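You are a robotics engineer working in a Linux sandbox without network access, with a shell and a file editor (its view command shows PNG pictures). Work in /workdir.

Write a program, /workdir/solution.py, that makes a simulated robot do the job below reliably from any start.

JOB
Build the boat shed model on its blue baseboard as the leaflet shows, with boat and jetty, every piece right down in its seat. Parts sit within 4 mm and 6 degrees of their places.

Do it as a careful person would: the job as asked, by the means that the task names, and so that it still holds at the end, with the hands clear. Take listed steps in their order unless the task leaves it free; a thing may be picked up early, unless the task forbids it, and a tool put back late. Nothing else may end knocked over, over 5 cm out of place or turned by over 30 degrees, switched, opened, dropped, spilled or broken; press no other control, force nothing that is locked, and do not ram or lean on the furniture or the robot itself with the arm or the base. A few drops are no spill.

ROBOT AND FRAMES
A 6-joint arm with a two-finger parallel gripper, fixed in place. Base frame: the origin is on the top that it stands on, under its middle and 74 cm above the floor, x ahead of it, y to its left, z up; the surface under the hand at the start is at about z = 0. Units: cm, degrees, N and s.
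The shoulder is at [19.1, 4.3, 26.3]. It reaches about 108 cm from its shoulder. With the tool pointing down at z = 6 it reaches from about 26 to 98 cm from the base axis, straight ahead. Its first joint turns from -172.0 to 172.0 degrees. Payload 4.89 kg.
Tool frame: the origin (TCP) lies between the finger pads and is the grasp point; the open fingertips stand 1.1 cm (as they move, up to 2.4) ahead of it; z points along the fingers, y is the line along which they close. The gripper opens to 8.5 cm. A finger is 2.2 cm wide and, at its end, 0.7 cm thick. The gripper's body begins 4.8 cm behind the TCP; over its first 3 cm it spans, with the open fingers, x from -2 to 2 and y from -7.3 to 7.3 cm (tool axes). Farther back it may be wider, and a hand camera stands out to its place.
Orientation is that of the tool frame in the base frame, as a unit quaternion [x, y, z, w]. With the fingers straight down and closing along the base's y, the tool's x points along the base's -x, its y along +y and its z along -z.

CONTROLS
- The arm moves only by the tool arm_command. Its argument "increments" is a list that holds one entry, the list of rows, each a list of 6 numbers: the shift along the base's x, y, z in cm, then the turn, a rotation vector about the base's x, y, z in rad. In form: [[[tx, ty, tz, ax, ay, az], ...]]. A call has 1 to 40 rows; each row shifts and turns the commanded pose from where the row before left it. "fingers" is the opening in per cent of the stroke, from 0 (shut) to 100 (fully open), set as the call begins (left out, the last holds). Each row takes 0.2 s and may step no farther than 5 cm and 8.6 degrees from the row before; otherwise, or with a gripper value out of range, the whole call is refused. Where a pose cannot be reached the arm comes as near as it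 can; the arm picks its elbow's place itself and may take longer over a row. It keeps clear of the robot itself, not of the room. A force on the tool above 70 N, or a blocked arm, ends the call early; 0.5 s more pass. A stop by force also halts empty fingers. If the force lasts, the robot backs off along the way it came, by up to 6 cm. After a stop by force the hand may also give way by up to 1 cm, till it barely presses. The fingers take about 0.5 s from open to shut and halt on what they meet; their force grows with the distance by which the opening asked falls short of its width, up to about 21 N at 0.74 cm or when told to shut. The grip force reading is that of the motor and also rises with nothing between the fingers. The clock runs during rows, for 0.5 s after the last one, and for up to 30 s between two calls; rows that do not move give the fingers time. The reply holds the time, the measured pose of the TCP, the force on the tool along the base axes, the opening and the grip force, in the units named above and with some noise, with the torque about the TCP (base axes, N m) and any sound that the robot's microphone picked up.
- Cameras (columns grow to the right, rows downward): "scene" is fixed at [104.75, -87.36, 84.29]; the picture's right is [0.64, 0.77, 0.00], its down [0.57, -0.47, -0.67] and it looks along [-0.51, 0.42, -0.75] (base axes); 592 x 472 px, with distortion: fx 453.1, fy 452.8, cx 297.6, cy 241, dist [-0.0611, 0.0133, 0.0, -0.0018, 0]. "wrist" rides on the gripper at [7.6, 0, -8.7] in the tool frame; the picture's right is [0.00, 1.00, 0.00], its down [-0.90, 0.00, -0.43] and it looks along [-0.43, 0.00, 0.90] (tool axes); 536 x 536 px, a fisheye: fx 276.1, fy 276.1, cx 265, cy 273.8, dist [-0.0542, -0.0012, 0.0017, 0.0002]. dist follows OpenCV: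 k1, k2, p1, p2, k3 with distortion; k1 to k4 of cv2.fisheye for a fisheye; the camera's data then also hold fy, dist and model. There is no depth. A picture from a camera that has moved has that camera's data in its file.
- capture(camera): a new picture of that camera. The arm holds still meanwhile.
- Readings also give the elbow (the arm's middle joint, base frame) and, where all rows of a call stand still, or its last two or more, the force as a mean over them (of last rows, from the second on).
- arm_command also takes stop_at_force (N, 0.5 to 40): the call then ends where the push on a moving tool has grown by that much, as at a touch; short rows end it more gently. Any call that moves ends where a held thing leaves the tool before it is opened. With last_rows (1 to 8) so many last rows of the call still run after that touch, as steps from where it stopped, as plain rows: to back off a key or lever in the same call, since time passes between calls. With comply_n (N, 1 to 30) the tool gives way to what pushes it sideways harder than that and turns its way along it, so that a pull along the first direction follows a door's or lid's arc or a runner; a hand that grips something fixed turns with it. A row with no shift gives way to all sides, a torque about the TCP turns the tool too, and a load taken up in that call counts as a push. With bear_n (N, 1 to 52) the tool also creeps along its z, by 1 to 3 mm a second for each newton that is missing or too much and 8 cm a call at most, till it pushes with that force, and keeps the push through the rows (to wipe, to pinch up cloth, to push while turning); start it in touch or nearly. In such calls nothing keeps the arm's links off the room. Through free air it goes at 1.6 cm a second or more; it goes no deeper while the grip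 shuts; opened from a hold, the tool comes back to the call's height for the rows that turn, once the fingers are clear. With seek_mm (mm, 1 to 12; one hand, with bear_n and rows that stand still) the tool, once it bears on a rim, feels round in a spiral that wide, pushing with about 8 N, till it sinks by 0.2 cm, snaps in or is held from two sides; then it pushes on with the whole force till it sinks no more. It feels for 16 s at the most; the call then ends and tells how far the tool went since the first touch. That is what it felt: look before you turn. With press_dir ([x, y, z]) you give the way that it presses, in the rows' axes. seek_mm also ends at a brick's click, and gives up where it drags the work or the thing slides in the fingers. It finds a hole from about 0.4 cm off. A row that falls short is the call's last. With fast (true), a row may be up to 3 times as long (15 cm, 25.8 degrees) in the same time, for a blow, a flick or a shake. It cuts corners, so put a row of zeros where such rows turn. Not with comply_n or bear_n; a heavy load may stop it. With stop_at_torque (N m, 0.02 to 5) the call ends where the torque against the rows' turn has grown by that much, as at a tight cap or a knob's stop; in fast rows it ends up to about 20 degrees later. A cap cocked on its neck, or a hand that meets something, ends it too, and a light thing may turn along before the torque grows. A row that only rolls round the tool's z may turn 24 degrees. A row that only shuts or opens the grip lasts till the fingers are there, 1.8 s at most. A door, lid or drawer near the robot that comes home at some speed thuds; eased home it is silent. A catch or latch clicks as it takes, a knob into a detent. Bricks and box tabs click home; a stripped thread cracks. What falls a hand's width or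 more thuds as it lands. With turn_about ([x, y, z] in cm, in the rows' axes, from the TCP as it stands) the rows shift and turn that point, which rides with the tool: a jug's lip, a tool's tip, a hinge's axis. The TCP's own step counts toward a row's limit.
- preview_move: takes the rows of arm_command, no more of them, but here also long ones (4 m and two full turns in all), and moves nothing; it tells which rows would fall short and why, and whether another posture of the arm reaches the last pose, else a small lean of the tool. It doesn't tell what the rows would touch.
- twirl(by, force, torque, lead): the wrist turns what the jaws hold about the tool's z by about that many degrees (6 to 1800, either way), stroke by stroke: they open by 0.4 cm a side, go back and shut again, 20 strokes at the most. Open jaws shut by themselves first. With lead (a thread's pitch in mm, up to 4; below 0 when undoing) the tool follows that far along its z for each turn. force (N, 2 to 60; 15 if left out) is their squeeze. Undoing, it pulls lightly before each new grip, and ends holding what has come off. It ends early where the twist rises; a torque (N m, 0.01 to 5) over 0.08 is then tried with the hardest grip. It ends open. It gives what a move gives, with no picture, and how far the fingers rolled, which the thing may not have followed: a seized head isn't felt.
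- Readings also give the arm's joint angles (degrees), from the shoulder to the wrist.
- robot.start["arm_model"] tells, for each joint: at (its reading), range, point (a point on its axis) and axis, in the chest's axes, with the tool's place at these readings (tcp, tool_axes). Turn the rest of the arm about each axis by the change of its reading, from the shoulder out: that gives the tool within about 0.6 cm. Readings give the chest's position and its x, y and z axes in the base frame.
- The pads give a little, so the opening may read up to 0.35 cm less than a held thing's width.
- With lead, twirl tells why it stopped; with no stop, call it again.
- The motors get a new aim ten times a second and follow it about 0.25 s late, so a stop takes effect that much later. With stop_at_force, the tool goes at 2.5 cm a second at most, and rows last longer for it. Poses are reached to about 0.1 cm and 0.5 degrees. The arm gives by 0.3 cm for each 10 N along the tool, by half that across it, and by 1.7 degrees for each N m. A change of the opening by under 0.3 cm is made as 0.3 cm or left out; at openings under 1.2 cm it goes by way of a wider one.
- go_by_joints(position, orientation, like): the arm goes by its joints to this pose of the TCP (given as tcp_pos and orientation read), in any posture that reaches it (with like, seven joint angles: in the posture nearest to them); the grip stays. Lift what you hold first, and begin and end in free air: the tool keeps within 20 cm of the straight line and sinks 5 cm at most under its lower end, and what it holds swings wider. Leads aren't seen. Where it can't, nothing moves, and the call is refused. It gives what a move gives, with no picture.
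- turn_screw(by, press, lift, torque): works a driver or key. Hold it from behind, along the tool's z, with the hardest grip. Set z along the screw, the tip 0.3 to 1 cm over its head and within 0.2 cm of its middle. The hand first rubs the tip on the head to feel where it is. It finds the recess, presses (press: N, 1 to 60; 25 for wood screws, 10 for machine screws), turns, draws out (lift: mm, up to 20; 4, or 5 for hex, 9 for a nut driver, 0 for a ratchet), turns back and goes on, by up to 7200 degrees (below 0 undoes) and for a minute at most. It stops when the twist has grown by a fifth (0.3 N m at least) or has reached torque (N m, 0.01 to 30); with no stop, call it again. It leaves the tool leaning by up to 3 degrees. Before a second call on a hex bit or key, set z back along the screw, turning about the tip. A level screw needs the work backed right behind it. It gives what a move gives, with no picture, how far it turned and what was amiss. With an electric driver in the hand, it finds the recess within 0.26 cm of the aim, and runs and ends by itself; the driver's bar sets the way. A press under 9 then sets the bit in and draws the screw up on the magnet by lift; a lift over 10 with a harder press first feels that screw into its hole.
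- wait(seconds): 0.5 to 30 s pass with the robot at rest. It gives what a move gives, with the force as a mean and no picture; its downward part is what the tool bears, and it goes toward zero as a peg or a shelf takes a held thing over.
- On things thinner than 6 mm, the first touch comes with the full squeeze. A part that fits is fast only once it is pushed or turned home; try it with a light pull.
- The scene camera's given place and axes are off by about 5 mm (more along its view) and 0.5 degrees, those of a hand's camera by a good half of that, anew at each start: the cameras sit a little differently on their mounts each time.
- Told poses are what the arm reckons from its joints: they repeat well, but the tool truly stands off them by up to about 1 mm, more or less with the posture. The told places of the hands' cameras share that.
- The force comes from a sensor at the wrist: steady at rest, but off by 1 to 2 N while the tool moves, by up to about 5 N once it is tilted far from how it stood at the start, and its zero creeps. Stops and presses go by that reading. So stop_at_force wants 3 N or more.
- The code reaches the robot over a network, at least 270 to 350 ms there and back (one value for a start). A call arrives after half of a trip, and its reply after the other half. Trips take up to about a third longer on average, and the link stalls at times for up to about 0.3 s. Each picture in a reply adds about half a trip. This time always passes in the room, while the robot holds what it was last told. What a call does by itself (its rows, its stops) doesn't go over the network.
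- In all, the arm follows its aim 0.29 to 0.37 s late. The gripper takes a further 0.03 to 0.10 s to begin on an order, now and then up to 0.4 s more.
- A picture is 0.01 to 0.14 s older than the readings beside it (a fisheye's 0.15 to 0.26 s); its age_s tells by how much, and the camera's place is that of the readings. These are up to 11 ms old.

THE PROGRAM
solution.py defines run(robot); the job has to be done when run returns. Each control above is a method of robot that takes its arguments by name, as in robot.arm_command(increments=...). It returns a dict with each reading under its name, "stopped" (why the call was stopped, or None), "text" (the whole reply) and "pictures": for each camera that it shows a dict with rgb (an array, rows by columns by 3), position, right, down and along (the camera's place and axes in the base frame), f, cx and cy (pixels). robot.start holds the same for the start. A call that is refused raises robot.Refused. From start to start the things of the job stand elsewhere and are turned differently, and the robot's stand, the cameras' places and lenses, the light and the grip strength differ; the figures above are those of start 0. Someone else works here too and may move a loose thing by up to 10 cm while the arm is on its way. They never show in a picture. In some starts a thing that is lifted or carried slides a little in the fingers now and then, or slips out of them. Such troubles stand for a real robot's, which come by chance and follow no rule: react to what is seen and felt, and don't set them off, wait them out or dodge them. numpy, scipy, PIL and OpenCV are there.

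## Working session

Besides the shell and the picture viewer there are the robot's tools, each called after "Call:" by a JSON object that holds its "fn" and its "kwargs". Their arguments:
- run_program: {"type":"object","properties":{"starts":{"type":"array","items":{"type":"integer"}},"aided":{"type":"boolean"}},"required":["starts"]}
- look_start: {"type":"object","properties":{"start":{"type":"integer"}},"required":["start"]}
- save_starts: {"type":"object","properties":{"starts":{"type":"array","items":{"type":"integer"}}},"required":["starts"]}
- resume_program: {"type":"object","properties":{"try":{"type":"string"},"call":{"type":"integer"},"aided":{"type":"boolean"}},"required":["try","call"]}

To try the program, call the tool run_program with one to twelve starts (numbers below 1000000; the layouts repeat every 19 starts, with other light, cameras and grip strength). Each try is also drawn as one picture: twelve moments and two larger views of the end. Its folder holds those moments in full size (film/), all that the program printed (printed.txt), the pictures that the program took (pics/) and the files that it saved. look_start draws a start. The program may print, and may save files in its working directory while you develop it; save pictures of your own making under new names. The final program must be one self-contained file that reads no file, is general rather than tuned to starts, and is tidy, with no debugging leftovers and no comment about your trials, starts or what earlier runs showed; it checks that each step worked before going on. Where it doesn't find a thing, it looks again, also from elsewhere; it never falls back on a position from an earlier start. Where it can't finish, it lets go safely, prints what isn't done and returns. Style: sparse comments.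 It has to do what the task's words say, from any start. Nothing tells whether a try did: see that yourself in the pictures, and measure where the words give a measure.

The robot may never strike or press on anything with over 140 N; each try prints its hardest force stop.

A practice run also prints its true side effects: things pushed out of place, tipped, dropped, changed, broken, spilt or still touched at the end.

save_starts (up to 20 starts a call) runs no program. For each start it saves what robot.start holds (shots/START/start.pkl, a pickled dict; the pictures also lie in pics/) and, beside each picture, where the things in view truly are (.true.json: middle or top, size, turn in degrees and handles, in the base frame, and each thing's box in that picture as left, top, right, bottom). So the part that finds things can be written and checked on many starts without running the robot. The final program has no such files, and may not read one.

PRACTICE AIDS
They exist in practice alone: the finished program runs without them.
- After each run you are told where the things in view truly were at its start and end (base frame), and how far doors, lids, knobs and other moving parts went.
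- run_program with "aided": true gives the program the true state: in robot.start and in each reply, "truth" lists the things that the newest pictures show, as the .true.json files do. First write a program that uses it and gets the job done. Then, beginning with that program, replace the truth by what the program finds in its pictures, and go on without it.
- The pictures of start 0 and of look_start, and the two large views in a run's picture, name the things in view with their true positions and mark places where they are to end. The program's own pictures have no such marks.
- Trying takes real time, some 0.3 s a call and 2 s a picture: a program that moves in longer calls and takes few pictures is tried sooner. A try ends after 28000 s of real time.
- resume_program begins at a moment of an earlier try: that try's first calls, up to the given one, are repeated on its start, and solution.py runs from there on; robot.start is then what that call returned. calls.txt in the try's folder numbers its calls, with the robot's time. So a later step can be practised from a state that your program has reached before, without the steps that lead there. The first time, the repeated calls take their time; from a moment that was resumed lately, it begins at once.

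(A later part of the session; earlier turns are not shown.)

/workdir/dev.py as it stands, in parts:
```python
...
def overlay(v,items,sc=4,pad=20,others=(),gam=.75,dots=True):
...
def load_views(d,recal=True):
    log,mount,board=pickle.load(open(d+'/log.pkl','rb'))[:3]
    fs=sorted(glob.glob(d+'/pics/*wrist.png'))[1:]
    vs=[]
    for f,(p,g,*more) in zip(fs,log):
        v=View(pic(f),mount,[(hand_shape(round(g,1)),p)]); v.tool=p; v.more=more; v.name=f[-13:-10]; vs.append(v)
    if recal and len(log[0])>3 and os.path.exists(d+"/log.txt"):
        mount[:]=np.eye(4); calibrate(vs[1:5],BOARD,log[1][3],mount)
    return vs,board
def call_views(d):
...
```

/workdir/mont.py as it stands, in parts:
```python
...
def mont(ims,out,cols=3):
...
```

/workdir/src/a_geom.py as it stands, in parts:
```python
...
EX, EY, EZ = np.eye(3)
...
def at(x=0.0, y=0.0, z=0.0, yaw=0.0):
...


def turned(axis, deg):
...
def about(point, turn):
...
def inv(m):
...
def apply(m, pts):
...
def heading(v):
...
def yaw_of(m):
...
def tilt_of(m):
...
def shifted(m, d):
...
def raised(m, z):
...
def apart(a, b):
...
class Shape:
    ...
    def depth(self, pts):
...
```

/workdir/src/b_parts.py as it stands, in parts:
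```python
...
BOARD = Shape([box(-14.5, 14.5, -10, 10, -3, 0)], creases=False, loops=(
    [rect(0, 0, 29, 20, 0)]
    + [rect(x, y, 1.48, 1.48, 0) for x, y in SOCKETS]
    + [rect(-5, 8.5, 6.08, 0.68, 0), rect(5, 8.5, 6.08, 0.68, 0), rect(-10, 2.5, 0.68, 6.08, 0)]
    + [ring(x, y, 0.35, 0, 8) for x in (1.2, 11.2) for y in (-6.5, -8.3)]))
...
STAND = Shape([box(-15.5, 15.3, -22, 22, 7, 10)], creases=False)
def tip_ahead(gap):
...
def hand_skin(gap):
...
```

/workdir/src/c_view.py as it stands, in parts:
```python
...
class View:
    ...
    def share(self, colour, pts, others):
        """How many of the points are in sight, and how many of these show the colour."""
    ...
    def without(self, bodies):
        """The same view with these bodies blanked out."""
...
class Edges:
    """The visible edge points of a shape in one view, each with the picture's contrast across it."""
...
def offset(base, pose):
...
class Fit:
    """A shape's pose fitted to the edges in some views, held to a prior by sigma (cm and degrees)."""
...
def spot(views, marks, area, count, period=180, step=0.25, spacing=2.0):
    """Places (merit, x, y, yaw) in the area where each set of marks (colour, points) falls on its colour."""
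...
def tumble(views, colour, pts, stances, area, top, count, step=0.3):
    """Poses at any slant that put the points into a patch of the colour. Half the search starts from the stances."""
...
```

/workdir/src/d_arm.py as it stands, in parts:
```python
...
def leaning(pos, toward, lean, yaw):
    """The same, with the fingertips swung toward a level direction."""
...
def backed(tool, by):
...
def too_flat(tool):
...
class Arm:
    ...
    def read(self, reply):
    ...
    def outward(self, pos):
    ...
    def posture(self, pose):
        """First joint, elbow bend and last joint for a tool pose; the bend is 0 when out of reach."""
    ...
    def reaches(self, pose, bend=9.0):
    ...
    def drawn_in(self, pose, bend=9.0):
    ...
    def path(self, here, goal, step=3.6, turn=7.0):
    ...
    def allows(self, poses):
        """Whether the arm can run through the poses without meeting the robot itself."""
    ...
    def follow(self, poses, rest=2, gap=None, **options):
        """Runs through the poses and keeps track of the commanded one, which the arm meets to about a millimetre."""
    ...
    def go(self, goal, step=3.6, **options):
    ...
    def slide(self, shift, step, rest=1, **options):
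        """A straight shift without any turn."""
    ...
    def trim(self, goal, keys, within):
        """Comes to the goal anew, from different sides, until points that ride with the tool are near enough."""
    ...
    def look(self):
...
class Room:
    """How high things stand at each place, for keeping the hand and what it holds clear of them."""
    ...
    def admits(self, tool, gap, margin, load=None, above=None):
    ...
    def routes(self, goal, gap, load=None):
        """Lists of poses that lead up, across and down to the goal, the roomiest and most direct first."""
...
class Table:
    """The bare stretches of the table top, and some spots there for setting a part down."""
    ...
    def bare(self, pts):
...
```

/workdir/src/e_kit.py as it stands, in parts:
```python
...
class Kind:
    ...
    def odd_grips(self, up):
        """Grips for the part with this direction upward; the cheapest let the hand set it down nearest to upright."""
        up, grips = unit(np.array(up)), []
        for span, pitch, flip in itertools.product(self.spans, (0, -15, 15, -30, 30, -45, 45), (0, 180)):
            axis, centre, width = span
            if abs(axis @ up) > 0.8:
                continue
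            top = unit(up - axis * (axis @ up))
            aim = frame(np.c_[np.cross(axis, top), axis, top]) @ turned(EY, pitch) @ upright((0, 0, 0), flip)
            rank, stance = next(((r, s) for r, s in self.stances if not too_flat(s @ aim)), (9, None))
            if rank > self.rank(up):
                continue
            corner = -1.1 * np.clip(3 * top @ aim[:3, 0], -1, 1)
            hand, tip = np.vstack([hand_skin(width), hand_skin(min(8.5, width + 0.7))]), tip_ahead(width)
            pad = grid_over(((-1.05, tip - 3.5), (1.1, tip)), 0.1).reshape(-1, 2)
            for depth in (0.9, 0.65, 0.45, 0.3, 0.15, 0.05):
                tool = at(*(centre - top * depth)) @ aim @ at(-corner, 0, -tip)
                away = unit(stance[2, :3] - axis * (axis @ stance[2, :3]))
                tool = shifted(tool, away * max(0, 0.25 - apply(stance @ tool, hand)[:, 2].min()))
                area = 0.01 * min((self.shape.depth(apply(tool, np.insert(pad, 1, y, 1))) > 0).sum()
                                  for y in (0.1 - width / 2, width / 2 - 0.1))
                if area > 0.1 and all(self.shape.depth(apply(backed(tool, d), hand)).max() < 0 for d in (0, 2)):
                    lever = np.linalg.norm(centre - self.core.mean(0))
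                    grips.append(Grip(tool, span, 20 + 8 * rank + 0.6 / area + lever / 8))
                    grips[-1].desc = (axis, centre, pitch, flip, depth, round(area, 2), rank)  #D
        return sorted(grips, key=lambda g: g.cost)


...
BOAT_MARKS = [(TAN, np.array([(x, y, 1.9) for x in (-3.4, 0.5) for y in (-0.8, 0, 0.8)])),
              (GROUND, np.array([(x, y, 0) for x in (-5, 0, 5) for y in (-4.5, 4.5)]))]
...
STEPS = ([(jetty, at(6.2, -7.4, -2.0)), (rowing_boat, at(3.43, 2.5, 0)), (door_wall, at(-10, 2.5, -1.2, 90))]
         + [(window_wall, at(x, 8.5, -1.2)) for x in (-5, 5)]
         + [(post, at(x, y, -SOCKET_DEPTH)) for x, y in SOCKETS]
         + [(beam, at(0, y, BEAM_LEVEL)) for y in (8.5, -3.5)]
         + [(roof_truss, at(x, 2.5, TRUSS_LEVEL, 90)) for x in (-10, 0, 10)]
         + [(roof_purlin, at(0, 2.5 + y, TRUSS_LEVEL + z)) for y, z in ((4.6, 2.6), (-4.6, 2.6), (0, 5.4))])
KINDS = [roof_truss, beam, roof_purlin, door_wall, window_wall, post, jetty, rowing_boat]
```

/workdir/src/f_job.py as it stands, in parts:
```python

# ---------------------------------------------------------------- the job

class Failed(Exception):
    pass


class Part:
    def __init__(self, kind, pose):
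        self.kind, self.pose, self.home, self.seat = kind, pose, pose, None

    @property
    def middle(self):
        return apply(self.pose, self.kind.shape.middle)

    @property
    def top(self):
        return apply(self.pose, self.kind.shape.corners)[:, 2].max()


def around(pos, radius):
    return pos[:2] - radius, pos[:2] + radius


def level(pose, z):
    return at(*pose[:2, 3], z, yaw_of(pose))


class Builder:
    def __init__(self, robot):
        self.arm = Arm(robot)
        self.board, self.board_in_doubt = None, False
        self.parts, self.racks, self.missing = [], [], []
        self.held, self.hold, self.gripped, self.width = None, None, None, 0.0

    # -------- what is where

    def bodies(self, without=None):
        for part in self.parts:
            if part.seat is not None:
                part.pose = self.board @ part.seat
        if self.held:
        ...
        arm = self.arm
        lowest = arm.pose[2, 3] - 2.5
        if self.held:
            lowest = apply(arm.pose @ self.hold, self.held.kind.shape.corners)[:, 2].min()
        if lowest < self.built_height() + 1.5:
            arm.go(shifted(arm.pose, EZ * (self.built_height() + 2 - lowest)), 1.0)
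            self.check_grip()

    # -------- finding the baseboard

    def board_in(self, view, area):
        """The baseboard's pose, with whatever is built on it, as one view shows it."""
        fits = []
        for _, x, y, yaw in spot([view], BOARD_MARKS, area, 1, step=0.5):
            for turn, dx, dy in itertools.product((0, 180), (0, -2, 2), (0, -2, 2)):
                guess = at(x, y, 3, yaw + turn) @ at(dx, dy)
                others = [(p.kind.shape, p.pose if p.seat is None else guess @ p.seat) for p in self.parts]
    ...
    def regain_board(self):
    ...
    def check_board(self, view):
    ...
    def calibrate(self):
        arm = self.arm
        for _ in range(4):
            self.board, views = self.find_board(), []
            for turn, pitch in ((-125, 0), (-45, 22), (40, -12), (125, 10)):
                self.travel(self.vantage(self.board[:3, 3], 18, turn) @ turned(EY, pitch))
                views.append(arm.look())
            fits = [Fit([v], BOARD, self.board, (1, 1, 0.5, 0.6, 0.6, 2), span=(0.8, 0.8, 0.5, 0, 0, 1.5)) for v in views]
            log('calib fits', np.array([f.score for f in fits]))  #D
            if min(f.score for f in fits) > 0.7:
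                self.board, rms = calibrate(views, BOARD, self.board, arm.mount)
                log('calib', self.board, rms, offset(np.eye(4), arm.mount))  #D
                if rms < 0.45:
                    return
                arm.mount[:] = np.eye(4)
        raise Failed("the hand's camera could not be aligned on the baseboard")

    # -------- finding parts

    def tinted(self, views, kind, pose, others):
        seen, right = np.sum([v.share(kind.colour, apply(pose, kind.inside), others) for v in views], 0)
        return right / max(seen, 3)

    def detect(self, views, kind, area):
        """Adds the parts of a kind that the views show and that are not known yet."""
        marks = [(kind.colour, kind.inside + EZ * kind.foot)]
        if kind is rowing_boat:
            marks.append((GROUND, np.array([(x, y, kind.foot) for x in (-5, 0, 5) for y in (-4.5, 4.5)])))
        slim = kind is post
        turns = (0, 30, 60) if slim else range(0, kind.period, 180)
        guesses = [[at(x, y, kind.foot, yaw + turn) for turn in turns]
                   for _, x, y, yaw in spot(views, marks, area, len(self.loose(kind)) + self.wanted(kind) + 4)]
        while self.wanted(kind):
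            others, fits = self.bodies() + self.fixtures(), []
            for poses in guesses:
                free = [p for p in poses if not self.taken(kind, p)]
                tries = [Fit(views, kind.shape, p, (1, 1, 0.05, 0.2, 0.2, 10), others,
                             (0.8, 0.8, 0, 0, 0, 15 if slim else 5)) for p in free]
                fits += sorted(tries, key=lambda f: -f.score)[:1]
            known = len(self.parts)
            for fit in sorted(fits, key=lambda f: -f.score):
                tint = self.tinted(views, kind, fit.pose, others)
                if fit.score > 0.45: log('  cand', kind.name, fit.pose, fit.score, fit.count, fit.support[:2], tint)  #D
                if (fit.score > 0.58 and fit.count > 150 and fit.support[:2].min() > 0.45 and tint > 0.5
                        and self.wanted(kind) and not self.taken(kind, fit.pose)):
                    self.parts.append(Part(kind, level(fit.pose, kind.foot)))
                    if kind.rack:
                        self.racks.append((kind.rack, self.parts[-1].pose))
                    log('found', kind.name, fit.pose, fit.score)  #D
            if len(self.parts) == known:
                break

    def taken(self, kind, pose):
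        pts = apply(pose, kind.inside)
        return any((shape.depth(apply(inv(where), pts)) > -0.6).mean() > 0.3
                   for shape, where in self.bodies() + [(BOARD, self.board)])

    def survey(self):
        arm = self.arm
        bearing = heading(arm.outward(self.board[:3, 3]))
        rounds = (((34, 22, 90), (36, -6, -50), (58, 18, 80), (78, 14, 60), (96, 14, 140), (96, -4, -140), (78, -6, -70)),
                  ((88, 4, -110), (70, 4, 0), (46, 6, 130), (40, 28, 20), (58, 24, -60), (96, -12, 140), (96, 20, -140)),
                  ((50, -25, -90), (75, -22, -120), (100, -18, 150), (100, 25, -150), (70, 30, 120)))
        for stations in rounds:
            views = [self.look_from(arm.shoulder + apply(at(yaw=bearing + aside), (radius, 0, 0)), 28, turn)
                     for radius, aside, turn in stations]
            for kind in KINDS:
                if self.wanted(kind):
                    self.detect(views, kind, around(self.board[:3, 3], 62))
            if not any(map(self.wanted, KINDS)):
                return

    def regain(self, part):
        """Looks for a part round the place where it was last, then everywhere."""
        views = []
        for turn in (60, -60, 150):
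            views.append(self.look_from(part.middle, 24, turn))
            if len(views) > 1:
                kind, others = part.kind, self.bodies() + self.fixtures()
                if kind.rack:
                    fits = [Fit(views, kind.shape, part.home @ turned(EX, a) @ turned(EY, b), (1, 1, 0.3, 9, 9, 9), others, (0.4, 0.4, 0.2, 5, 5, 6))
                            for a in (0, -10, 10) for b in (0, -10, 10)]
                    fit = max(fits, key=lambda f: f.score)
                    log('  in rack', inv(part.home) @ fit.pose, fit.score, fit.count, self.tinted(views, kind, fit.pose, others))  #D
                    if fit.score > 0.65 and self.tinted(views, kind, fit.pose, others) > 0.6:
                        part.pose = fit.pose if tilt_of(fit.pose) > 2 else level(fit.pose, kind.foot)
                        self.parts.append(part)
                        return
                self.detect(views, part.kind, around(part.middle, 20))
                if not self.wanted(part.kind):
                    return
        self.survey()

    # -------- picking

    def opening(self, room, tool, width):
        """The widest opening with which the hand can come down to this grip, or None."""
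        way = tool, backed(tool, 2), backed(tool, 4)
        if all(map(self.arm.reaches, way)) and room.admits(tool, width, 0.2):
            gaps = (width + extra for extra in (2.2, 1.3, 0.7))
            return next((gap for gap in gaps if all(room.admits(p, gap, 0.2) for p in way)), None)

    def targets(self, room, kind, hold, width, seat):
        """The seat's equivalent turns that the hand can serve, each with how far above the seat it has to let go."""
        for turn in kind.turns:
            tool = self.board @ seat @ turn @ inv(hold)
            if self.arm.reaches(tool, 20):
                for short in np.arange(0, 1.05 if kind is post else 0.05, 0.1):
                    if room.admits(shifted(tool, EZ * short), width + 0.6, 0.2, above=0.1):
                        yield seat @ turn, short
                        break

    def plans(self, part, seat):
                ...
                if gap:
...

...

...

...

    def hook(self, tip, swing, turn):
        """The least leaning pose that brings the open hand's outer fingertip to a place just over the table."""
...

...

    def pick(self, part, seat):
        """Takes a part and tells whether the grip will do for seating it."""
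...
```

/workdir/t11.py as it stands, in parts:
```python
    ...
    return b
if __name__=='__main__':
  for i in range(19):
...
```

```bash
cd /workdir && python3 - <<'E'
p='src/e_kit.py'; s=open(p).read()
s=s.replace("hand, tip = np.vstack([hand_skin(width), hand_skin(min(8.5, width + 0.7))]), tip_ahead(width)","hand, tip = hand_skin(min(8.5, width + 0.7)), tip_ahead(width)")
s=s.replace("max(0, 0.25 - apply(stance @ tool, hand)[:, 2].min())","max(0, 0.3 - apply(stance @ tool, hand_skin(width))[:, 2].min())")
s=s.replace("hand)).max() < 0 for d in (0, 2))","hand)).max() < -0.1 for d in (0, 2))")
open(p,'w').write(s)

p='src/f_job.py'; s=open(p).read()
new='''

# ---------------------------------------------------------------- the job

class Failed(Exception):
    pass


class NotFound(Exception):
    pass


class Part:
    def __init__(self, kind, pose):
        self.kind, self.pose = kind, pose
        self.step, self.seat = None, None

    @property
    def middle(self):
        return apply(self.pose, self.kind.shape.middle)

    @property
    def footing(self):
        """A level frame at its middle, x along its longest level extent."""
        axes = self.pose[:2, :3] * self.kind.shape.size
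        return at(*self.middle, heading(axes[:, np.linalg.norm(axes, axis=0).argmax()]))


def level(pose, z):
    return at(*pose[:2, 3], z, yaw_of(pose))


class Builder:
    def __init__(self, robot):
        self.arm = Arm(robot)
        self.board, self.table = None, None
        self.parts, self.racks, self.missing = [], [], []
        self.held, self.hold, self.gripped, self.width = None, None, None, 0.0
        self.board_in_doubt, self.model_in_doubt = False, False
        self.setbacks, self.rng = 0, np.random.default_rng(0)

    # -------- what is where

    def bodies(self, without=None):
        for part in self.seated():
            part.pose = self.board @ part.seat
        if self.held:
            self.held.pose = self.arm.pose @ self.hold
        return [(p.kind.shape, p.pose) for p in self.parts if p is not without]

    def fixtures(self):
        return self.racks + ([] if self.board is None else [(BOARD, self.board)])

    def surroundings(self, part=None):
        return self.bodies(part) + self.fixtures() + [(STAND, np.eye(4))]

    def room(self, without=None):
        return Room(self.arm, self.bodies(without or self.held) + self.fixtures())

    def seated(self):
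        return [p for p in self.parts if p.seat is not None]

    def loose(self, kind):
        return [p for p in self.parts if p.kind is kind and p.seat is None]

    def wanted(self, kind):
        return sum(k is kind for k, _ in STEPS) - sum(p.kind is kind for p in self.parts)

    def steps_left(self):
        return [k for k in range(len(STEPS)) if not any(p.step == k for p in self.seated())]

    def built_height(self):
        return 3 + max([0.7] + [p.seat[2, 3] + p.kind.shape.hi[2] for p in self.seated()])

    def lose(self, part, why):
        self.bodies()
        self.parts.remove(part)
        self.missing.append(part)
        if part is self.held:
            self.held = None
        raise Failed(f"the {part.kind.name} {why}")

    # -------- getting about

    def check_grip(self):
        if self.held and self.arm.gap < self.width / 2:
            self.model_in_doubt = True
            self.lose(self.held, "slipped out of the fingers")

    def checked(self, stopped):
        self.check_grip()
        if stopped:
            raise Failed("the hand was held up on its way")

    def travel(self, *goals, gap=None):
        """Goes to the first of the goals to which there is a clear way, and tells its number."""
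        arm, room = self.arm, self.room()
        load = apply(self.hold, self.held.kind.shape.skin) if self.held else None
        for k, goal in enumerate(goals):
            for poses in itertools.islice(room.routes(goal, max(arm.gap, gap or 0), load), 5):
                if arm.allows(poses):
                    self.checked(arm.follow(poses, gap=gap))
                    return k
        raise Failed("there is no clear way for the hand")

    def vantage(self, pos, height, turn):
        """A pose over a place with the camera's side turned away from the robot's by turn; it leans to reach far."""
        out = self.arm.outward(pos)
        for lean in range(0, 31, 5):
            pose = leaning((pos[0], pos[1], height), out, lean, heading(out) + 180 + turn)
            if self.arm.posture(pose)[1] > 20:
                break
        return self.arm.drawn_in(pose, 20)

    def look_from(self, pos, height, turn):
        out = self.arm.outward(pos)
        self.travel(*[self.vantage(pos + out * far, height + far / 2, turn) for far in (0, 6, 12)],
                    gap=None if self.held else 8.5)
        return self.arm.look()

    def look_around(self, pos, height):
        """Views of a place from four sides."""
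        out = self.arm.outward(pos)
        return [self.look_from(pos - apply(at(yaw=turn), out) * 7, height, turn) for turn in (135, 45, -45, -135)]

    def rise(self):
        """Straight up, till the hand and what it holds are above the model."""
        arm = self.arm
        lowest = arm.pose[2, 3] - 2.5
        if self.held:
            lowest = apply(arm.pose @ self.hold, self.held.kind.shape.corners)[:, 2].min()
        if lowest < self.built_height() + 1.5:
            arm.go(shifted(arm.pose, EZ * (self.built_height() + 2 - lowest)), 1.0)

'''
board=s[s.index("    # -------- finding the baseboard"):s.index("    # -------- finding parts")]
board=board.replace('''            fits = [Fit([v], BOARD, self.board, (1, 1, 0.5, 0.6, 0.6, 2), span=(0.8, 0.8, 0.5, 0, 0, 1.5)) for v in views]
''','''            fits = [Fit([v], BOARD, self.board, (1, 1, 0.5, 0.6, 0.6, 2), span=(0.8, 0.8, 0.5, 0, 0, 1.5))
                    for v in views]
''').replace("min(f.score for f in fits) > 0.7","min(f.score for f in fits) > 0.6").replace("rms < 0.45","rms < 0.35")
rake=s[s.index("    def hook(self"):s.index("    def pick(self")]
new+=board+'''    # -------- finding parts

    def credit(self, views, kind, fit, others):
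        """How far the edges and the colour bear out a fit; above 1 it is trusted."""
        seen, right = np.sum([v.share(kind.colour, apply(fit.pose, kind.inside), others) for v in views], 0)
        tint = right / max(seen, 3)
        credit = min(fit.score / 0.6, fit.support[:2].min() / 0.42, tint / 0.45, fit.count / 40)
        if credit > 0.75: log('  cand', kind.name, fit.pose, fit.score, fit.count, fit.support[:2], tint, credit)  #D
        return credit

    def taken(self, kind, pose):
        pts = apply(pose, kind.inside)
        return any((shape.depth(apply(inv(where), pts)) > -0.15).mean() > 0.25
                   for shape, where in self.bodies() + [(BOARD, self.board)])

    def upright_fits(self, views, kind, area):
        """Fits at the places where the colour suggests a part that stands as it was stored."""
        marks = [(kind.colour, kind.inside + EZ * kind.foot)] + (BOAT_MARKS if kind is rowing_boat else [])
        turns, swing = ((0, 30, 60), 15) if kind is post else ((0,), 5)
        others, fits = self.surroundings(), []
        for _, x, y, yaw in spot(views, marks, area, len(self.loose(kind)) + self.wanted(kind) + 4, max(180, kind.period)):
            poses = [at(x, y, kind.foot, yaw + turn) for turn in turns]
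            fits += [Fit(views, kind.shape, pose, (1, 1, 0.08, 0.2, 0.2, 10), others, (0.8, 0.8, 0, 0, 0, swing))
                     for pose in poses if not self.taken(kind, pose)]
        return fits

    def slanted_fits(self, views, kind, area, step):
        """Fits for a part that may lie in any way."""
        shape, others = kind.shape, self.surroundings()
        levers = np.linalg.norm(np.cross((shape.corners - shape.middle)[:, None], np.eye(3)), axis=2).max(0)
        span = np.r_[0.6, 0.6, 0.6, np.minimum(18, np.degrees(0.7 / levers))]

        def fitted(pose, span):
            return Fit(views, shape, pose, span * 2, others, span, pose @ at(*shape.middle))

        poses = tumble([v.without(self.bodies()) for v in views], kind.colour, kind.core,
                       [stance[:3, :3] for _, stance in kind.stances], area, self.built_height() + 10, 5, step)
        poses = [pose @ turn for pose in poses for turn in kind.lookalikes]
        fits = sorted((fitted(p, span) for p in poses if not self.taken(kind, p)), key=lambda f: -f.score)
        fits = [fitted(f.pose, span / 2) for f in fits[:6]]
        for fit in fits:
            if kind is beam and fit.pose[2, 2] < 0:
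                fit.pose = fit.pose @ about(shape.middle, turned(EX, 180))
        return [f for f in fits if apply(f.pose, shape.corners)[:, 2].min() > -0.4]

    def adopt(self, views, kind, fits):
        """Adds the parts that the best fits show, as far as any of the kind are wanted. Gives the new ones."""
        known = len(self.parts)
        for fit in sorted(fits, key=lambda f: -f.score):
            if (self.wanted(kind) and fit.count > 150 and not self.taken(kind, fit.pose)
                    and self.credit(views, kind, fit, self.surroundings()) > 1):
                self.parts.append(Part(kind, fit.pose))
                log('found', kind.name, fit.pose, fit.score)  #D
        return self.parts[known:]

    def survey(self):
        """Looks over the table till every part is known."""
        arm, area = self.arm, around(self.board[:3, 3], 62)
        bearing = heading(arm.outward(self.board[:3, 3]))
        rounds = (((34, 22, 90), (36, -6, -50), (58, 18, 80), (78, 14, 60), (96, 14, 140), (96, -4, -140), (78, -6, -70)),
                  ((88, 4, -110), (70, 4, 0), (46, 6, 130), (40, 28, 20), (58, 24, -60), (96, -12, 140), (96, 20, -140)),
                  ((50, -25, -90), (75, -22, -120), (100, -18, 150), (100, 25, -150), (70, 30, 120)))
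        for stations in rounds:
            views = [self.look_from(arm.shoulder + apply(at(yaw=bearing + aside), (radius, 0, 0)), 28, turn)
                     for radius, aside, turn in stations]
            self.table = self.table or Table(views, area, arm.shoulder)
            for kind in KINDS:
                while self.wanted(kind):
                    fits = self.upright_fits(views, kind, area)
                    if any(p.kind is kind for p in self.missing):
                        fits += self.slanted_fits(views, kind, area, 0.5)
                    found = self.adopt(views, kind, fits)
                    self.racks += [(kind.rack, p.pose) for p in found if kind.rack and not self.missing]
                    if not found:
                        break
            if not any(map(self.wanted, KINDS)):
                return

    def regain(self, part):
        """Looks for a part round the place where it was last, then everywhere."""
        kind, area = part.kind, around(part.middle, 22)
        for height in (24, 30):
            if self.wanted(kind):
                views = self.look_around(part.middle, height)
                self.adopt(views, kind, self.upright_fits(views, kind, area) + self.slanted_fits(views, kind, area, 0.3))
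        if self.wanted(kind):
            self.survey()
        self.missing.remove(part)

    def refit(self, part, view):
        kind, others = part.kind, self.surroundings(part)
        lean = 0.15 if tilt_of(part.pose) < 1.5 else 0.5
        fit = Fit([view], kind.shape, part.pose, (1, 1, 0.05, lean, lean, 6), others, (1, 1, 0, 0, 0, 5), part.footing)
        log('refit', kind.name, inv(part.pose) @ fit.pose, fit.score, fit.count, fit.support)  #D
        if self.credit([view], kind, fit, others) < 0.88:
            self.lose(part, "is not where it was")
        part.pose = fit.pose

    # -------- picking

    def opening(self, room, tool, width):
        """The widest opening with which the hand can come down to this grip, or None."""
        way = tool, backed(tool, 2), backed(tool, 4)
        if not too_flat(tool) and room.admits(tool, width, 0.2) and all(map(self.arm.reaches, way)):
            gaps = (min(8.5, width + extra) for extra in (2.2, 1.3, 0.7))
            return next((gap for gap in gaps if all(room.admits(p, gap, 0.2) for p in way)), None)

    def targets(self, room, kind, hold, width, seat):
        """The seat's equivalent turns that the hand can serve, each with how far above the seat it has to let go."""
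        for turn in kind.turns:
            tool = self.board @ seat @ turn @ inv(hold)
            if self.arm.reaches(tool, 20):
                for short in np.arange(0, 1.05 if kind is post else 0.05, 0.1):
                    if room.admits(shifted(tool, EZ * short), width + 0.6, 0.2, above=0.1):
                        yield seat @ turn, short
                        break

    def ranked(self, part, seat, grips, turns):
        """The grips that the hand can reach, best first. After setbacks the order is shuffled somewhat."""
        room, found = self.room(part), []
        for grip in grips + [None]:
            found.sort(key=lambda plan: plan.cost)
            while found and (grip is None or found[0].cost < grip.cost):
                yield found.pop(0)
            for turn in turns if grip else ():
                tool = part.pose @ turn @ grip.tool
                gap = self.opening(room, tool, grip.width)
                if gap:
                    direct = grip.firm and any(self.targets(room, part.kind, inv(grip.tool), grip.width, seat))
                    cost = grip.cost + abs(self.arm.posture(tool)[2]) / 900 + 0.3 * (gap < grip.width + 1)
                    cost += 3 * (not direct) + self.rng.uniform(0, 0.4) * max(0, self.setbacks - 1)
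                    found.append(Plan(cost, turn, grip, gap, direct))

    def plans(self, part, seat):
        kind = part.kind
        yield from self.ranked(part, seat, kind.grips, kind.turns[:max(1, len(kind.turns) // 2)])
        yield from self.ranked(part, seat, kind.odd_grips(tuple(part.pose[2, :3].round(2))), kind.turns[:1])

    def plan(self, part, seat):
        arm = self.arm
        for plan in itertools.islice(self.plans(part, seat), 24):
            tool = part.pose @ plan.turn @ plan.grip.tool
            above = arm.drawn_in(shifted(tool, EZ * 12 + arm.outward(tool[:3, 3]) * 8))
            if arm.allows(arm.path(arm.pose, above, 20, 45) + [backed(tool, 4), backed(tool, -0.2)]):
                return plan

    def clear_of(self, part, tool):
        """The tool drawn back along its axis till the fingers are off the part."""
        while part.kind.shape.depth(apply(inv(part.pose) @ tool, hand_skin(0.0))).max() > -1.3:
            tool = backed(tool, 0.3)
        return tool

    def hovers(self, part, tool, gap, lowest):
        """Poses over a grip from which the camera sees the part."""
        room, near, out = self.room(), self.clear_of(part, tool), self.arm.outward(tool[:3, 3])
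        for rise in np.arange(max(0.3, lowest - near[2, 3]), 30):
            pose = self.arm.drawn_in(shifted(near, EZ * rise))
            if room.admits(pose, gap, 0.8):
                break
        return [pose] + [self.arm.drawn_in(shifted(pose, out * far)) for far in (3, 6)]

'''+rake+'''    def pick(self, part, plan):
        arm, (_, turn, grip, gap, direct) = self.arm, plan
        log('plan', part.kind.name, grip.desc, gap, direct)  #D
        for lowest in (self.built_height() + 4, 0):
            goals = self.hovers(part, part.pose @ turn @ grip.tool, max(gap, 6.0), lowest)
            if lowest or apart(goals[0], arm.pose)[0] > 3:
                self.travel(*goals, gap=max(gap, 6.0))
                self.refit(part, arm.look())
        tool = part.pose @ turn @ grip.tool
        near = self.clear_of(part, tool)
        self.checked(arm.go(arm.drawn_in(raised(near, max(near[2, 3], arm.pose[2, 3]))), gap=gap, rest=3))
        if arm.follow(arm.path(arm.pose, near, 0.5) + arm.path(near, tool, 0.5), stop_at_force=6):
            arm.go(near, 0.5)
            self.lose(part, "could not be reached without touching something")
        hold = inv(arm.pose) @ part.pose @ turn
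        arm.grip(0)
        log('gripped', arm.gap, arm.force, inv(grip.tool) @ inv(hold))  #D
        if abs(arm.gap - grip.width) > 0.4:
            arm.grip(gap)
            arm.go(near, 0.5)
            self.lose(part, "was missed by the fingers")
        across = hold[:3, :3] @ grip.axis
        turn = swing(across, EY * np.sign(across[1]))
        squared = about(EZ * (tip_ahead(grip.width) - 1), turn) @ hold
        self.held, self.width, tilt = part, arm.gap, tilt_of(part.pose)
        self.hold = self.gripped = shifted(squared, -EY * apply(squared, grip.centre)[1])
        self.checked(arm.go(arm.drawn_in(shifted(arm.aim, (part.pose[:3, 2] if tilt < 20 else EZ) * 3.0)), 0.5))
        if tilt > 2 or apart(turn, np.eye(4))[1] > 3:
            self.measure_hold([self.hold, hold])

    # -------- carrying and setting down

    def pads(self):
        """The place between the pads, with y across them and z as near to straight down as that allows."""
        tool = self.arm.pose @ at(z=tip_ahead(self.width) - 1)
        return tool @ turned(EY, np.degrees(np.arctan2(-tool[2, 0], -tool[2, 2])))

    def measure_hold(self, guesses):
        """Finds how the part sits in the fingers when it may have shifted or turned in any way."""
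        part, view, pads = self.held, self.arm.look(), self.pads()
        fits = [Fit([view], part.kind.shape, self.arm.pose @ guess, (0.3, 0.2, 0.4, 3, 4, 3), self.surroundings(part),
                    (0.5, 0.4, 0.8, 6, 8, 4), pads) for guess in guesses]
        fit = max(fits, key=lambda f: f.score)
        for f in fits: log('  measured', offset(pads, f.pose @ inv(part.pose) @ pads) * (1, 1, 1, 57, 57, 57), f.score, f.count)  #D
        if fit.score > 0.5:
            self.hold = self.gripped = inv(self.arm.pose) @ fit.pose

    def check_hold(self, view):
        """Follows the part as it slides down or swings between the pads."""
        part, pads, pose = self.held, self.pads(), self.arm.pose @ self.gripped
        steady, swung = (Fit([view], part.kind.shape, pose, (0.05, 0.08, 0.5, 0.15, pitch, 0.15),
                             self.surroundings(part), (0, 0.15, 1.0, 0, span, 0), pads) for pitch, span in ((0.35, 0), (4, 10)))
        for f in steady, swung: log('  hold', offset(pads, f.pose @ inv(pose) @ pads) * (1, 1, 1, 57, 57, 57), f.score, f.count, f.support[[0, 2, 4]])  #D
        fit = swung if swung.score > steady.score and swung.support[4] > steady.support[4] + 0.2 else steady
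        if fit.score > 0.5:
            self.hold = inv(self.arm.pose) @ fit.pose
            if fit is swung or apart(fit.pose, pose)[0] > 0.3:
                self.gripped = self.hold
                log('SLID')  #D

    def release(self):
        arm, part = self.arm, self.held
        self.bodies()
        arm.grip(self.width + 0.9)
        self.held = None
        arm.slide((self.clear_of(part, arm.aim) - arm.aim)[:3, 3], 0.6, rest=2)

    def places(self, seat):
        """Poses on the bare table in which the hand can leave its part, the best for a new grip first."""
        part, room = self.held, self.room()
        kind, found = part.kind, []
        for (rank, stance), (x, y) in itertools.product(kind.stances, self.table.spots):
            if len(found) > 15 or found and found[0][1] < rank:
                break
            for yaw in range(0, 360, 30):
                pose = at(x, y, 0, yaw) @ stance
                outline, tool = apply(pose, kind.shape.skin), shifted(pose @ inv(self.hold), EZ * 0.5)
                if self.opening(room, tool, self.width) and self.table.bare(outline) and not room.height(outline, 4).any():
                    onward = next(self.plans(Part(kind, pose), seat), None)
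                    found.append(((onward.cost if onward else 99) + abs(self.arm.posture(tool)[2]) / 200, rank, pose))
        log('places', [(round(c, 1), r) for c, r, _ in found])  #D
        return [pose for _, _, pose in sorted(found, key=lambda f: f[0])]

    def set_down(self, seat):
        """Leaves the held part on the table, as near to upright as the grip allows."""
        arm, part = self.arm, self.held
        places = self.places(seat)
        place = places[self.travel(*[shifted(p @ inv(self.hold), EZ * 3) for p in places[:8]])]
        self.measure_hold([self.hold])
        self.checked(arm.go(shifted(place @ inv(self.hold), EZ * 1.0), 0.5, stop_at_force=5))
        touched = arm.slide(-EZ * 2.2, 0.07, stop_at_force=4)
        self.check_grip()
        log('staged', inv(place) @ arm.pose @ self.hold, place, touched, arm.force)  #D
        if not touched:
            self.table.spots = [s for s in self.table.spots if np.linalg.norm(s - place[:2, 3]) > 3]
            raise Failed(f"there is no firm place to set the {part.kind.name} down")
        self.release()
        part.pose = place

    # -------- seating

    def over(self, seat, height):
        return self.board @ at(z=height) @ seat @ inv(self.hold)

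    def left(self, seat):
        """How far the held part's key points are above their places in the seat."""
        keys = self.held.kind.keys
        log('   left', (apply(inv(self.board) @ self.arm.pose @ self.hold, keys) - apply(seat, keys)).ravel(), self.arm.force)  #D
        return (apply(inv(self.board) @ self.arm.pose @ self.hold, keys) - apply(seat, keys))[:, 2]

    def observe(self):
        self.check_grip()
        view = self.arm.look()
        self.check_hold(view)
        if not self.check_board(view):
            self.board_in_doubt = True
            raise Failed("the baseboard is not where it was")

    def lower(self, seat, short, aside):
        """One try at putting the held part home; tells whether it went in."""
        arm, kind = self.arm, self.held.kind
        self.observe()
        arm.trim(self.over(seat @ at(*aside), kind.entry + 0.25), apply(self.hold, kind.keys), 0.05)
        arm.slide(-EZ * (self.left(seat).mean() - (short or -0.8)), 0.06, stop_at_force=6)
        left = self.left(seat).mean()
        if short + 0.15 < left < kind.entry - 0.3:
            arm.slide(-EZ * (left - (short or -0.8)), 0.06, stop_at_force=9)
        self.observe()
        left = self.left(seat)
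        if left.max() < short + 0.25:
            return True
        log('NOT IN')  #D
        self.checked(arm.slide(EZ * (kind.entry + 0.5 - left.min()), 0.3))

    def insert(self, step):
        arm, part = self.arm, self.held
        kind, seat = STEPS[step]
        targets = list(self.targets(self.room(), kind, self.hold, self.width, seat))
        if not targets:
            return self.set_down(seat)
        seat, short = min(targets, key=lambda t: t[1] + abs(arm.posture(self.over(t[0], 0))[2]) / 2000)
        log('insert', step, short)  #D
        self.travel(self.over(seat, max(self.built_height() - 3 - seat[2, 3], kind.entry) + 1.8))
        self.observe()
        self.checked(arm.go(raised(self.over(seat, 0), arm.pose[2, 3])))
        self.checked(arm.go(self.over(seat, kind.entry + 0.5), 0.4, stop_at_force=5))
        for aside in ((0, 0), (0, 0), (0.14, 0), (-0.14, 0), (0, 0.14), (0, -0.14)):
            if self.lower(seat, short, aside):
                break
        else:
            self.model_in_doubt = True
            raise Failed(f"the {kind.name} would not go into its seat")
        self.release()
        part.step, part.seat = step, seat
        view = arm.look()
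        if not (self.check_board(view) and self.sits(part, [view], (0.05, 0.05, 0.5, 0.3, 1, 0.5))):
            self.model_in_doubt = True

    def sits(self, part, views, sigma):
        """Whether the views show the part right down in its seat, as far as they show it."""
        seat, shape = self.board @ part.seat, part.kind.shape
        fit = Fit(views, shape, seat, sigma, self.surroundings(part), np.multiply(sigma, 1.6))
        off = np.linalg.norm(apply(fit.pose, part.kind.keys) - apply(seat, part.kind.keys), axis=1).max()
        log('  sits', part.kind.name, inv(seat) @ fit.pose, fit.score, fit.count, off)  #D
        return fit.count < 40 or fit.score > 0.45 and off < 0.3

    def inspect(self):
        """Checks every seated part from four sides."""
        views = self.look_around(self.board[:3, 3], self.built_height() + 9)
        if not any(map(self.check_board, views)):
            self.board_in_doubt = True
            raise Failed("the baseboard is not where it was")
        for part in self.seated()[::-1]:
            if not self.sits(part, views, (0.3, 0.3, 0.5, 1.5, 1.5, 1.5)):
                self.lose(part, "is not down in its seat")
        self.model_in_doubt = False

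    def advance(self):
        """Does the next thing that the job needs."""
        if self.board_in_doubt:
            return self.regain_board()
        if self.held and self.model_in_doubt:
            return self.set_down(STEPS[self.steps_left()[0]][1])
        if self.missing:
            return self.regain(self.missing[-1])
        if self.model_in_doubt:
            return self.inspect()
        step = self.steps_left()[0]
        kind, seat = STEPS[step]
        if self.held:
            return self.insert(step) if self.direct else self.set_down(seat)
        if not self.loose(kind):
            self.survey()
        if not self.loose(kind):
            raise NotFound(f"no {kind.name} was found")
        parts = sorted(self.loose(kind), key=lambda p: (tilt_of(p.pose) < 2, np.linalg.norm(p.middle - self.board[:3, 3])))
        for part in parts:
            plan = self.plan(part, seat)
            if plan:
                self.direct = plan.direct
                return self.pick(part, plan)
        self.rake(parts[0])

    def build(self):
        self.calibrate()
        self.survey()
        fewest = len(STEPS)
        for _ in range(250):
            if not (self.steps_left() or self.model_in_doubt):
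                return
            try:
                self.advance()
            except Failed as failure:
                log('TROUBLE', failure)  #D
                self.setbacks += 1
                if self.setbacks > 10:
                    raise
                self.rise()
            if len(self.steps_left()) < fewest:
                fewest, self.setbacks = len(self.steps_left()), 0
                self.model_in_doubt |= not fewest
        raise Failed("it took too many moves")
'''
new=new.replace('''class Part:''','''Plan = collections.namedtuple("Plan", "cost turn grip gap direct")


class Part:''')
open(p,'w').write(new)
p='src/a_geom.py'; s=open(p).read(); open(p,'w').write("import collections\n"+s)
E
cat > t32.py <<'E'
from dev import *
import time,re
NAMES={k.name:k for k in KINDS}
class R: pass
def offline(d):
    r=R(); r.start=pickle.load(open('shots/0/start.pkl','rb')); b=Builder(r); b.arm.allows=lambda p:True
    V=call_views(d); cs=sorted(V); b.board=pickle.load(open(d+'/log.pkl','rb'))[0][6][3]
    return b,V,cs
if __name__=='__main__':
  _log=log
  def log(*a):
    if a[0]=='  cand': cands.append(a)
    if a[0]=='found': cands[-1]=cands[-1]+('F',)
  import dev; dev.log=log
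  for r in sys.argv[1:]:
    b,V,cs=offline('runs/'+r); it=iter(cs[5:]); cands=[]
    b.look_from=lambda *a: V[next(it)]
    t=time.time()
    try: b.survey()
    except StopIteration: pass
    print(r,'%.0fs'%(time.time()-t),'next',next(it),[k.name for k in KINDS if b.wanted(k)])
    print('  '+' '.join('%s%s %.2f/%.2f'%('' if c[-1]=='F' else '**',c[1][:3],c[3],c[7]) for c in cands).replace('0.','.'))
E
python3 t32.py 015_start19 015_start21 015_start22 015_start35
```

```text
015_start19 16s next 83 ['post']
  tru .82/1.37 tru .77/1.28 tru .73/1.22 bea .89/1.48 bea .81/1.36 pur .92/1.53 pur .63/1.05 **pur .58/.97 **pur .58/.97 doo .78/1.30 win .72/1.20 win .72/1.19 pos .71/1.18 pos .70/1.17 pos .67/1.11 pos .66/1.11 pos .66/1.10 jet .73/1.22 boa .90/1.50 pur .71/1.19 **pos .58/.97 **pos .58/.97
015_start21 12s next 63 []
  tru .80/1.34 tru .78/1.31 tru .75/1.25 bea .90/1.50 bea .78/1.30 pur .69/1.15 **pur .60/1.00 **pur .50/.83 **pur .60/1.00 **pur .50/.83 doo .74/1.23 win .75/1.25 win .68/1.13 pos .69/1.15 pos .67/1.12 pos .66/1.10 pos .65/1.09 pos .65/1.08 jet .87/1.45 boa .75/1.25 pur .79/1.31 pur .63/1.05 pos .63/1.06
015_start22 13s next 65 []
  tru .80/1.34 tru .79/1.32 tru .75/1.25 bea .83/1.38 bea .80/1.33 **pur .58/.96 **pur .51/.86 **pur .47/.79 doo .62/1.04 win .75/1.25 win .74/1.24 pos .66/1.09 pos .65/1.09 pos .64/1.06 pos .61/1.02 pos .61/1.01 **pos .58/.97 **pos .58/.97 **pos .51/.84 **pos .58/.97 **pos .58/.97 **pos .57/.96 jet .74/1.23 boa .72/1.20 pur .85/1.42 pur .77/1.29 pur .75/1.24 pos .65/1.08
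015_start35 11s next 64 []
  tru .83/1.38 tru .80/1.33 tru .73/1.22 bea .89/1.48 bea .88/1.47 pur .79/1.31 pur .68/1.13 pur .60/1.00 doo .75/1.26 win .73/1.21 win .69/1.15 pos .69/1.15 pos .68/1.14 pos .67/1.12 pos .66/1.10 pos .66/1.10 jet .85/1.41 boa .90/1.50 pos .64/1.07
```

```bash
cd /workdir && cat > t33.py <<'E'
from t32 import *
import dev; dev.log=lambda *a:0
b,V,cs=offline('runs/015_start22'); it=iter(cs[5:]); b.look_from=lambda *a: V[next(it)]; b.survey()
views=[V[c] for c in cs[5:12]]; ims=[]
for p in (b.loose(post)[-1],b.loose(roof_purlin)[0]):
    oth=b.surroundings(p); o=''
    for v in views:
        e=Edges(v,p.kind.shape,p.pose,oth)
        if e.count>20:
            f=Fit([v],p.kind.shape,p.pose,(.01,)*6,oth); o+=' %.0fcm %.2f/%d'%(np.linalg.norm(v.pose[:3,3]-p.middle),f.score,f.count)
            im=overlay(v,[(p.kind.shape,p.pose)],380,10,oth); ims.append(im)
    print(o)
mont(ims,'tmp/o.png',4)
E
python3 t33.py
```

```text
 56cm 0.54/243 39cm 0.98/147 32cm 0.65/243 39cm 0.62/243 38cm 0.85/243 31cm 0.92/177
 37cm 0.54/338 37cm 0.61/338 47cm 0.48/351
```

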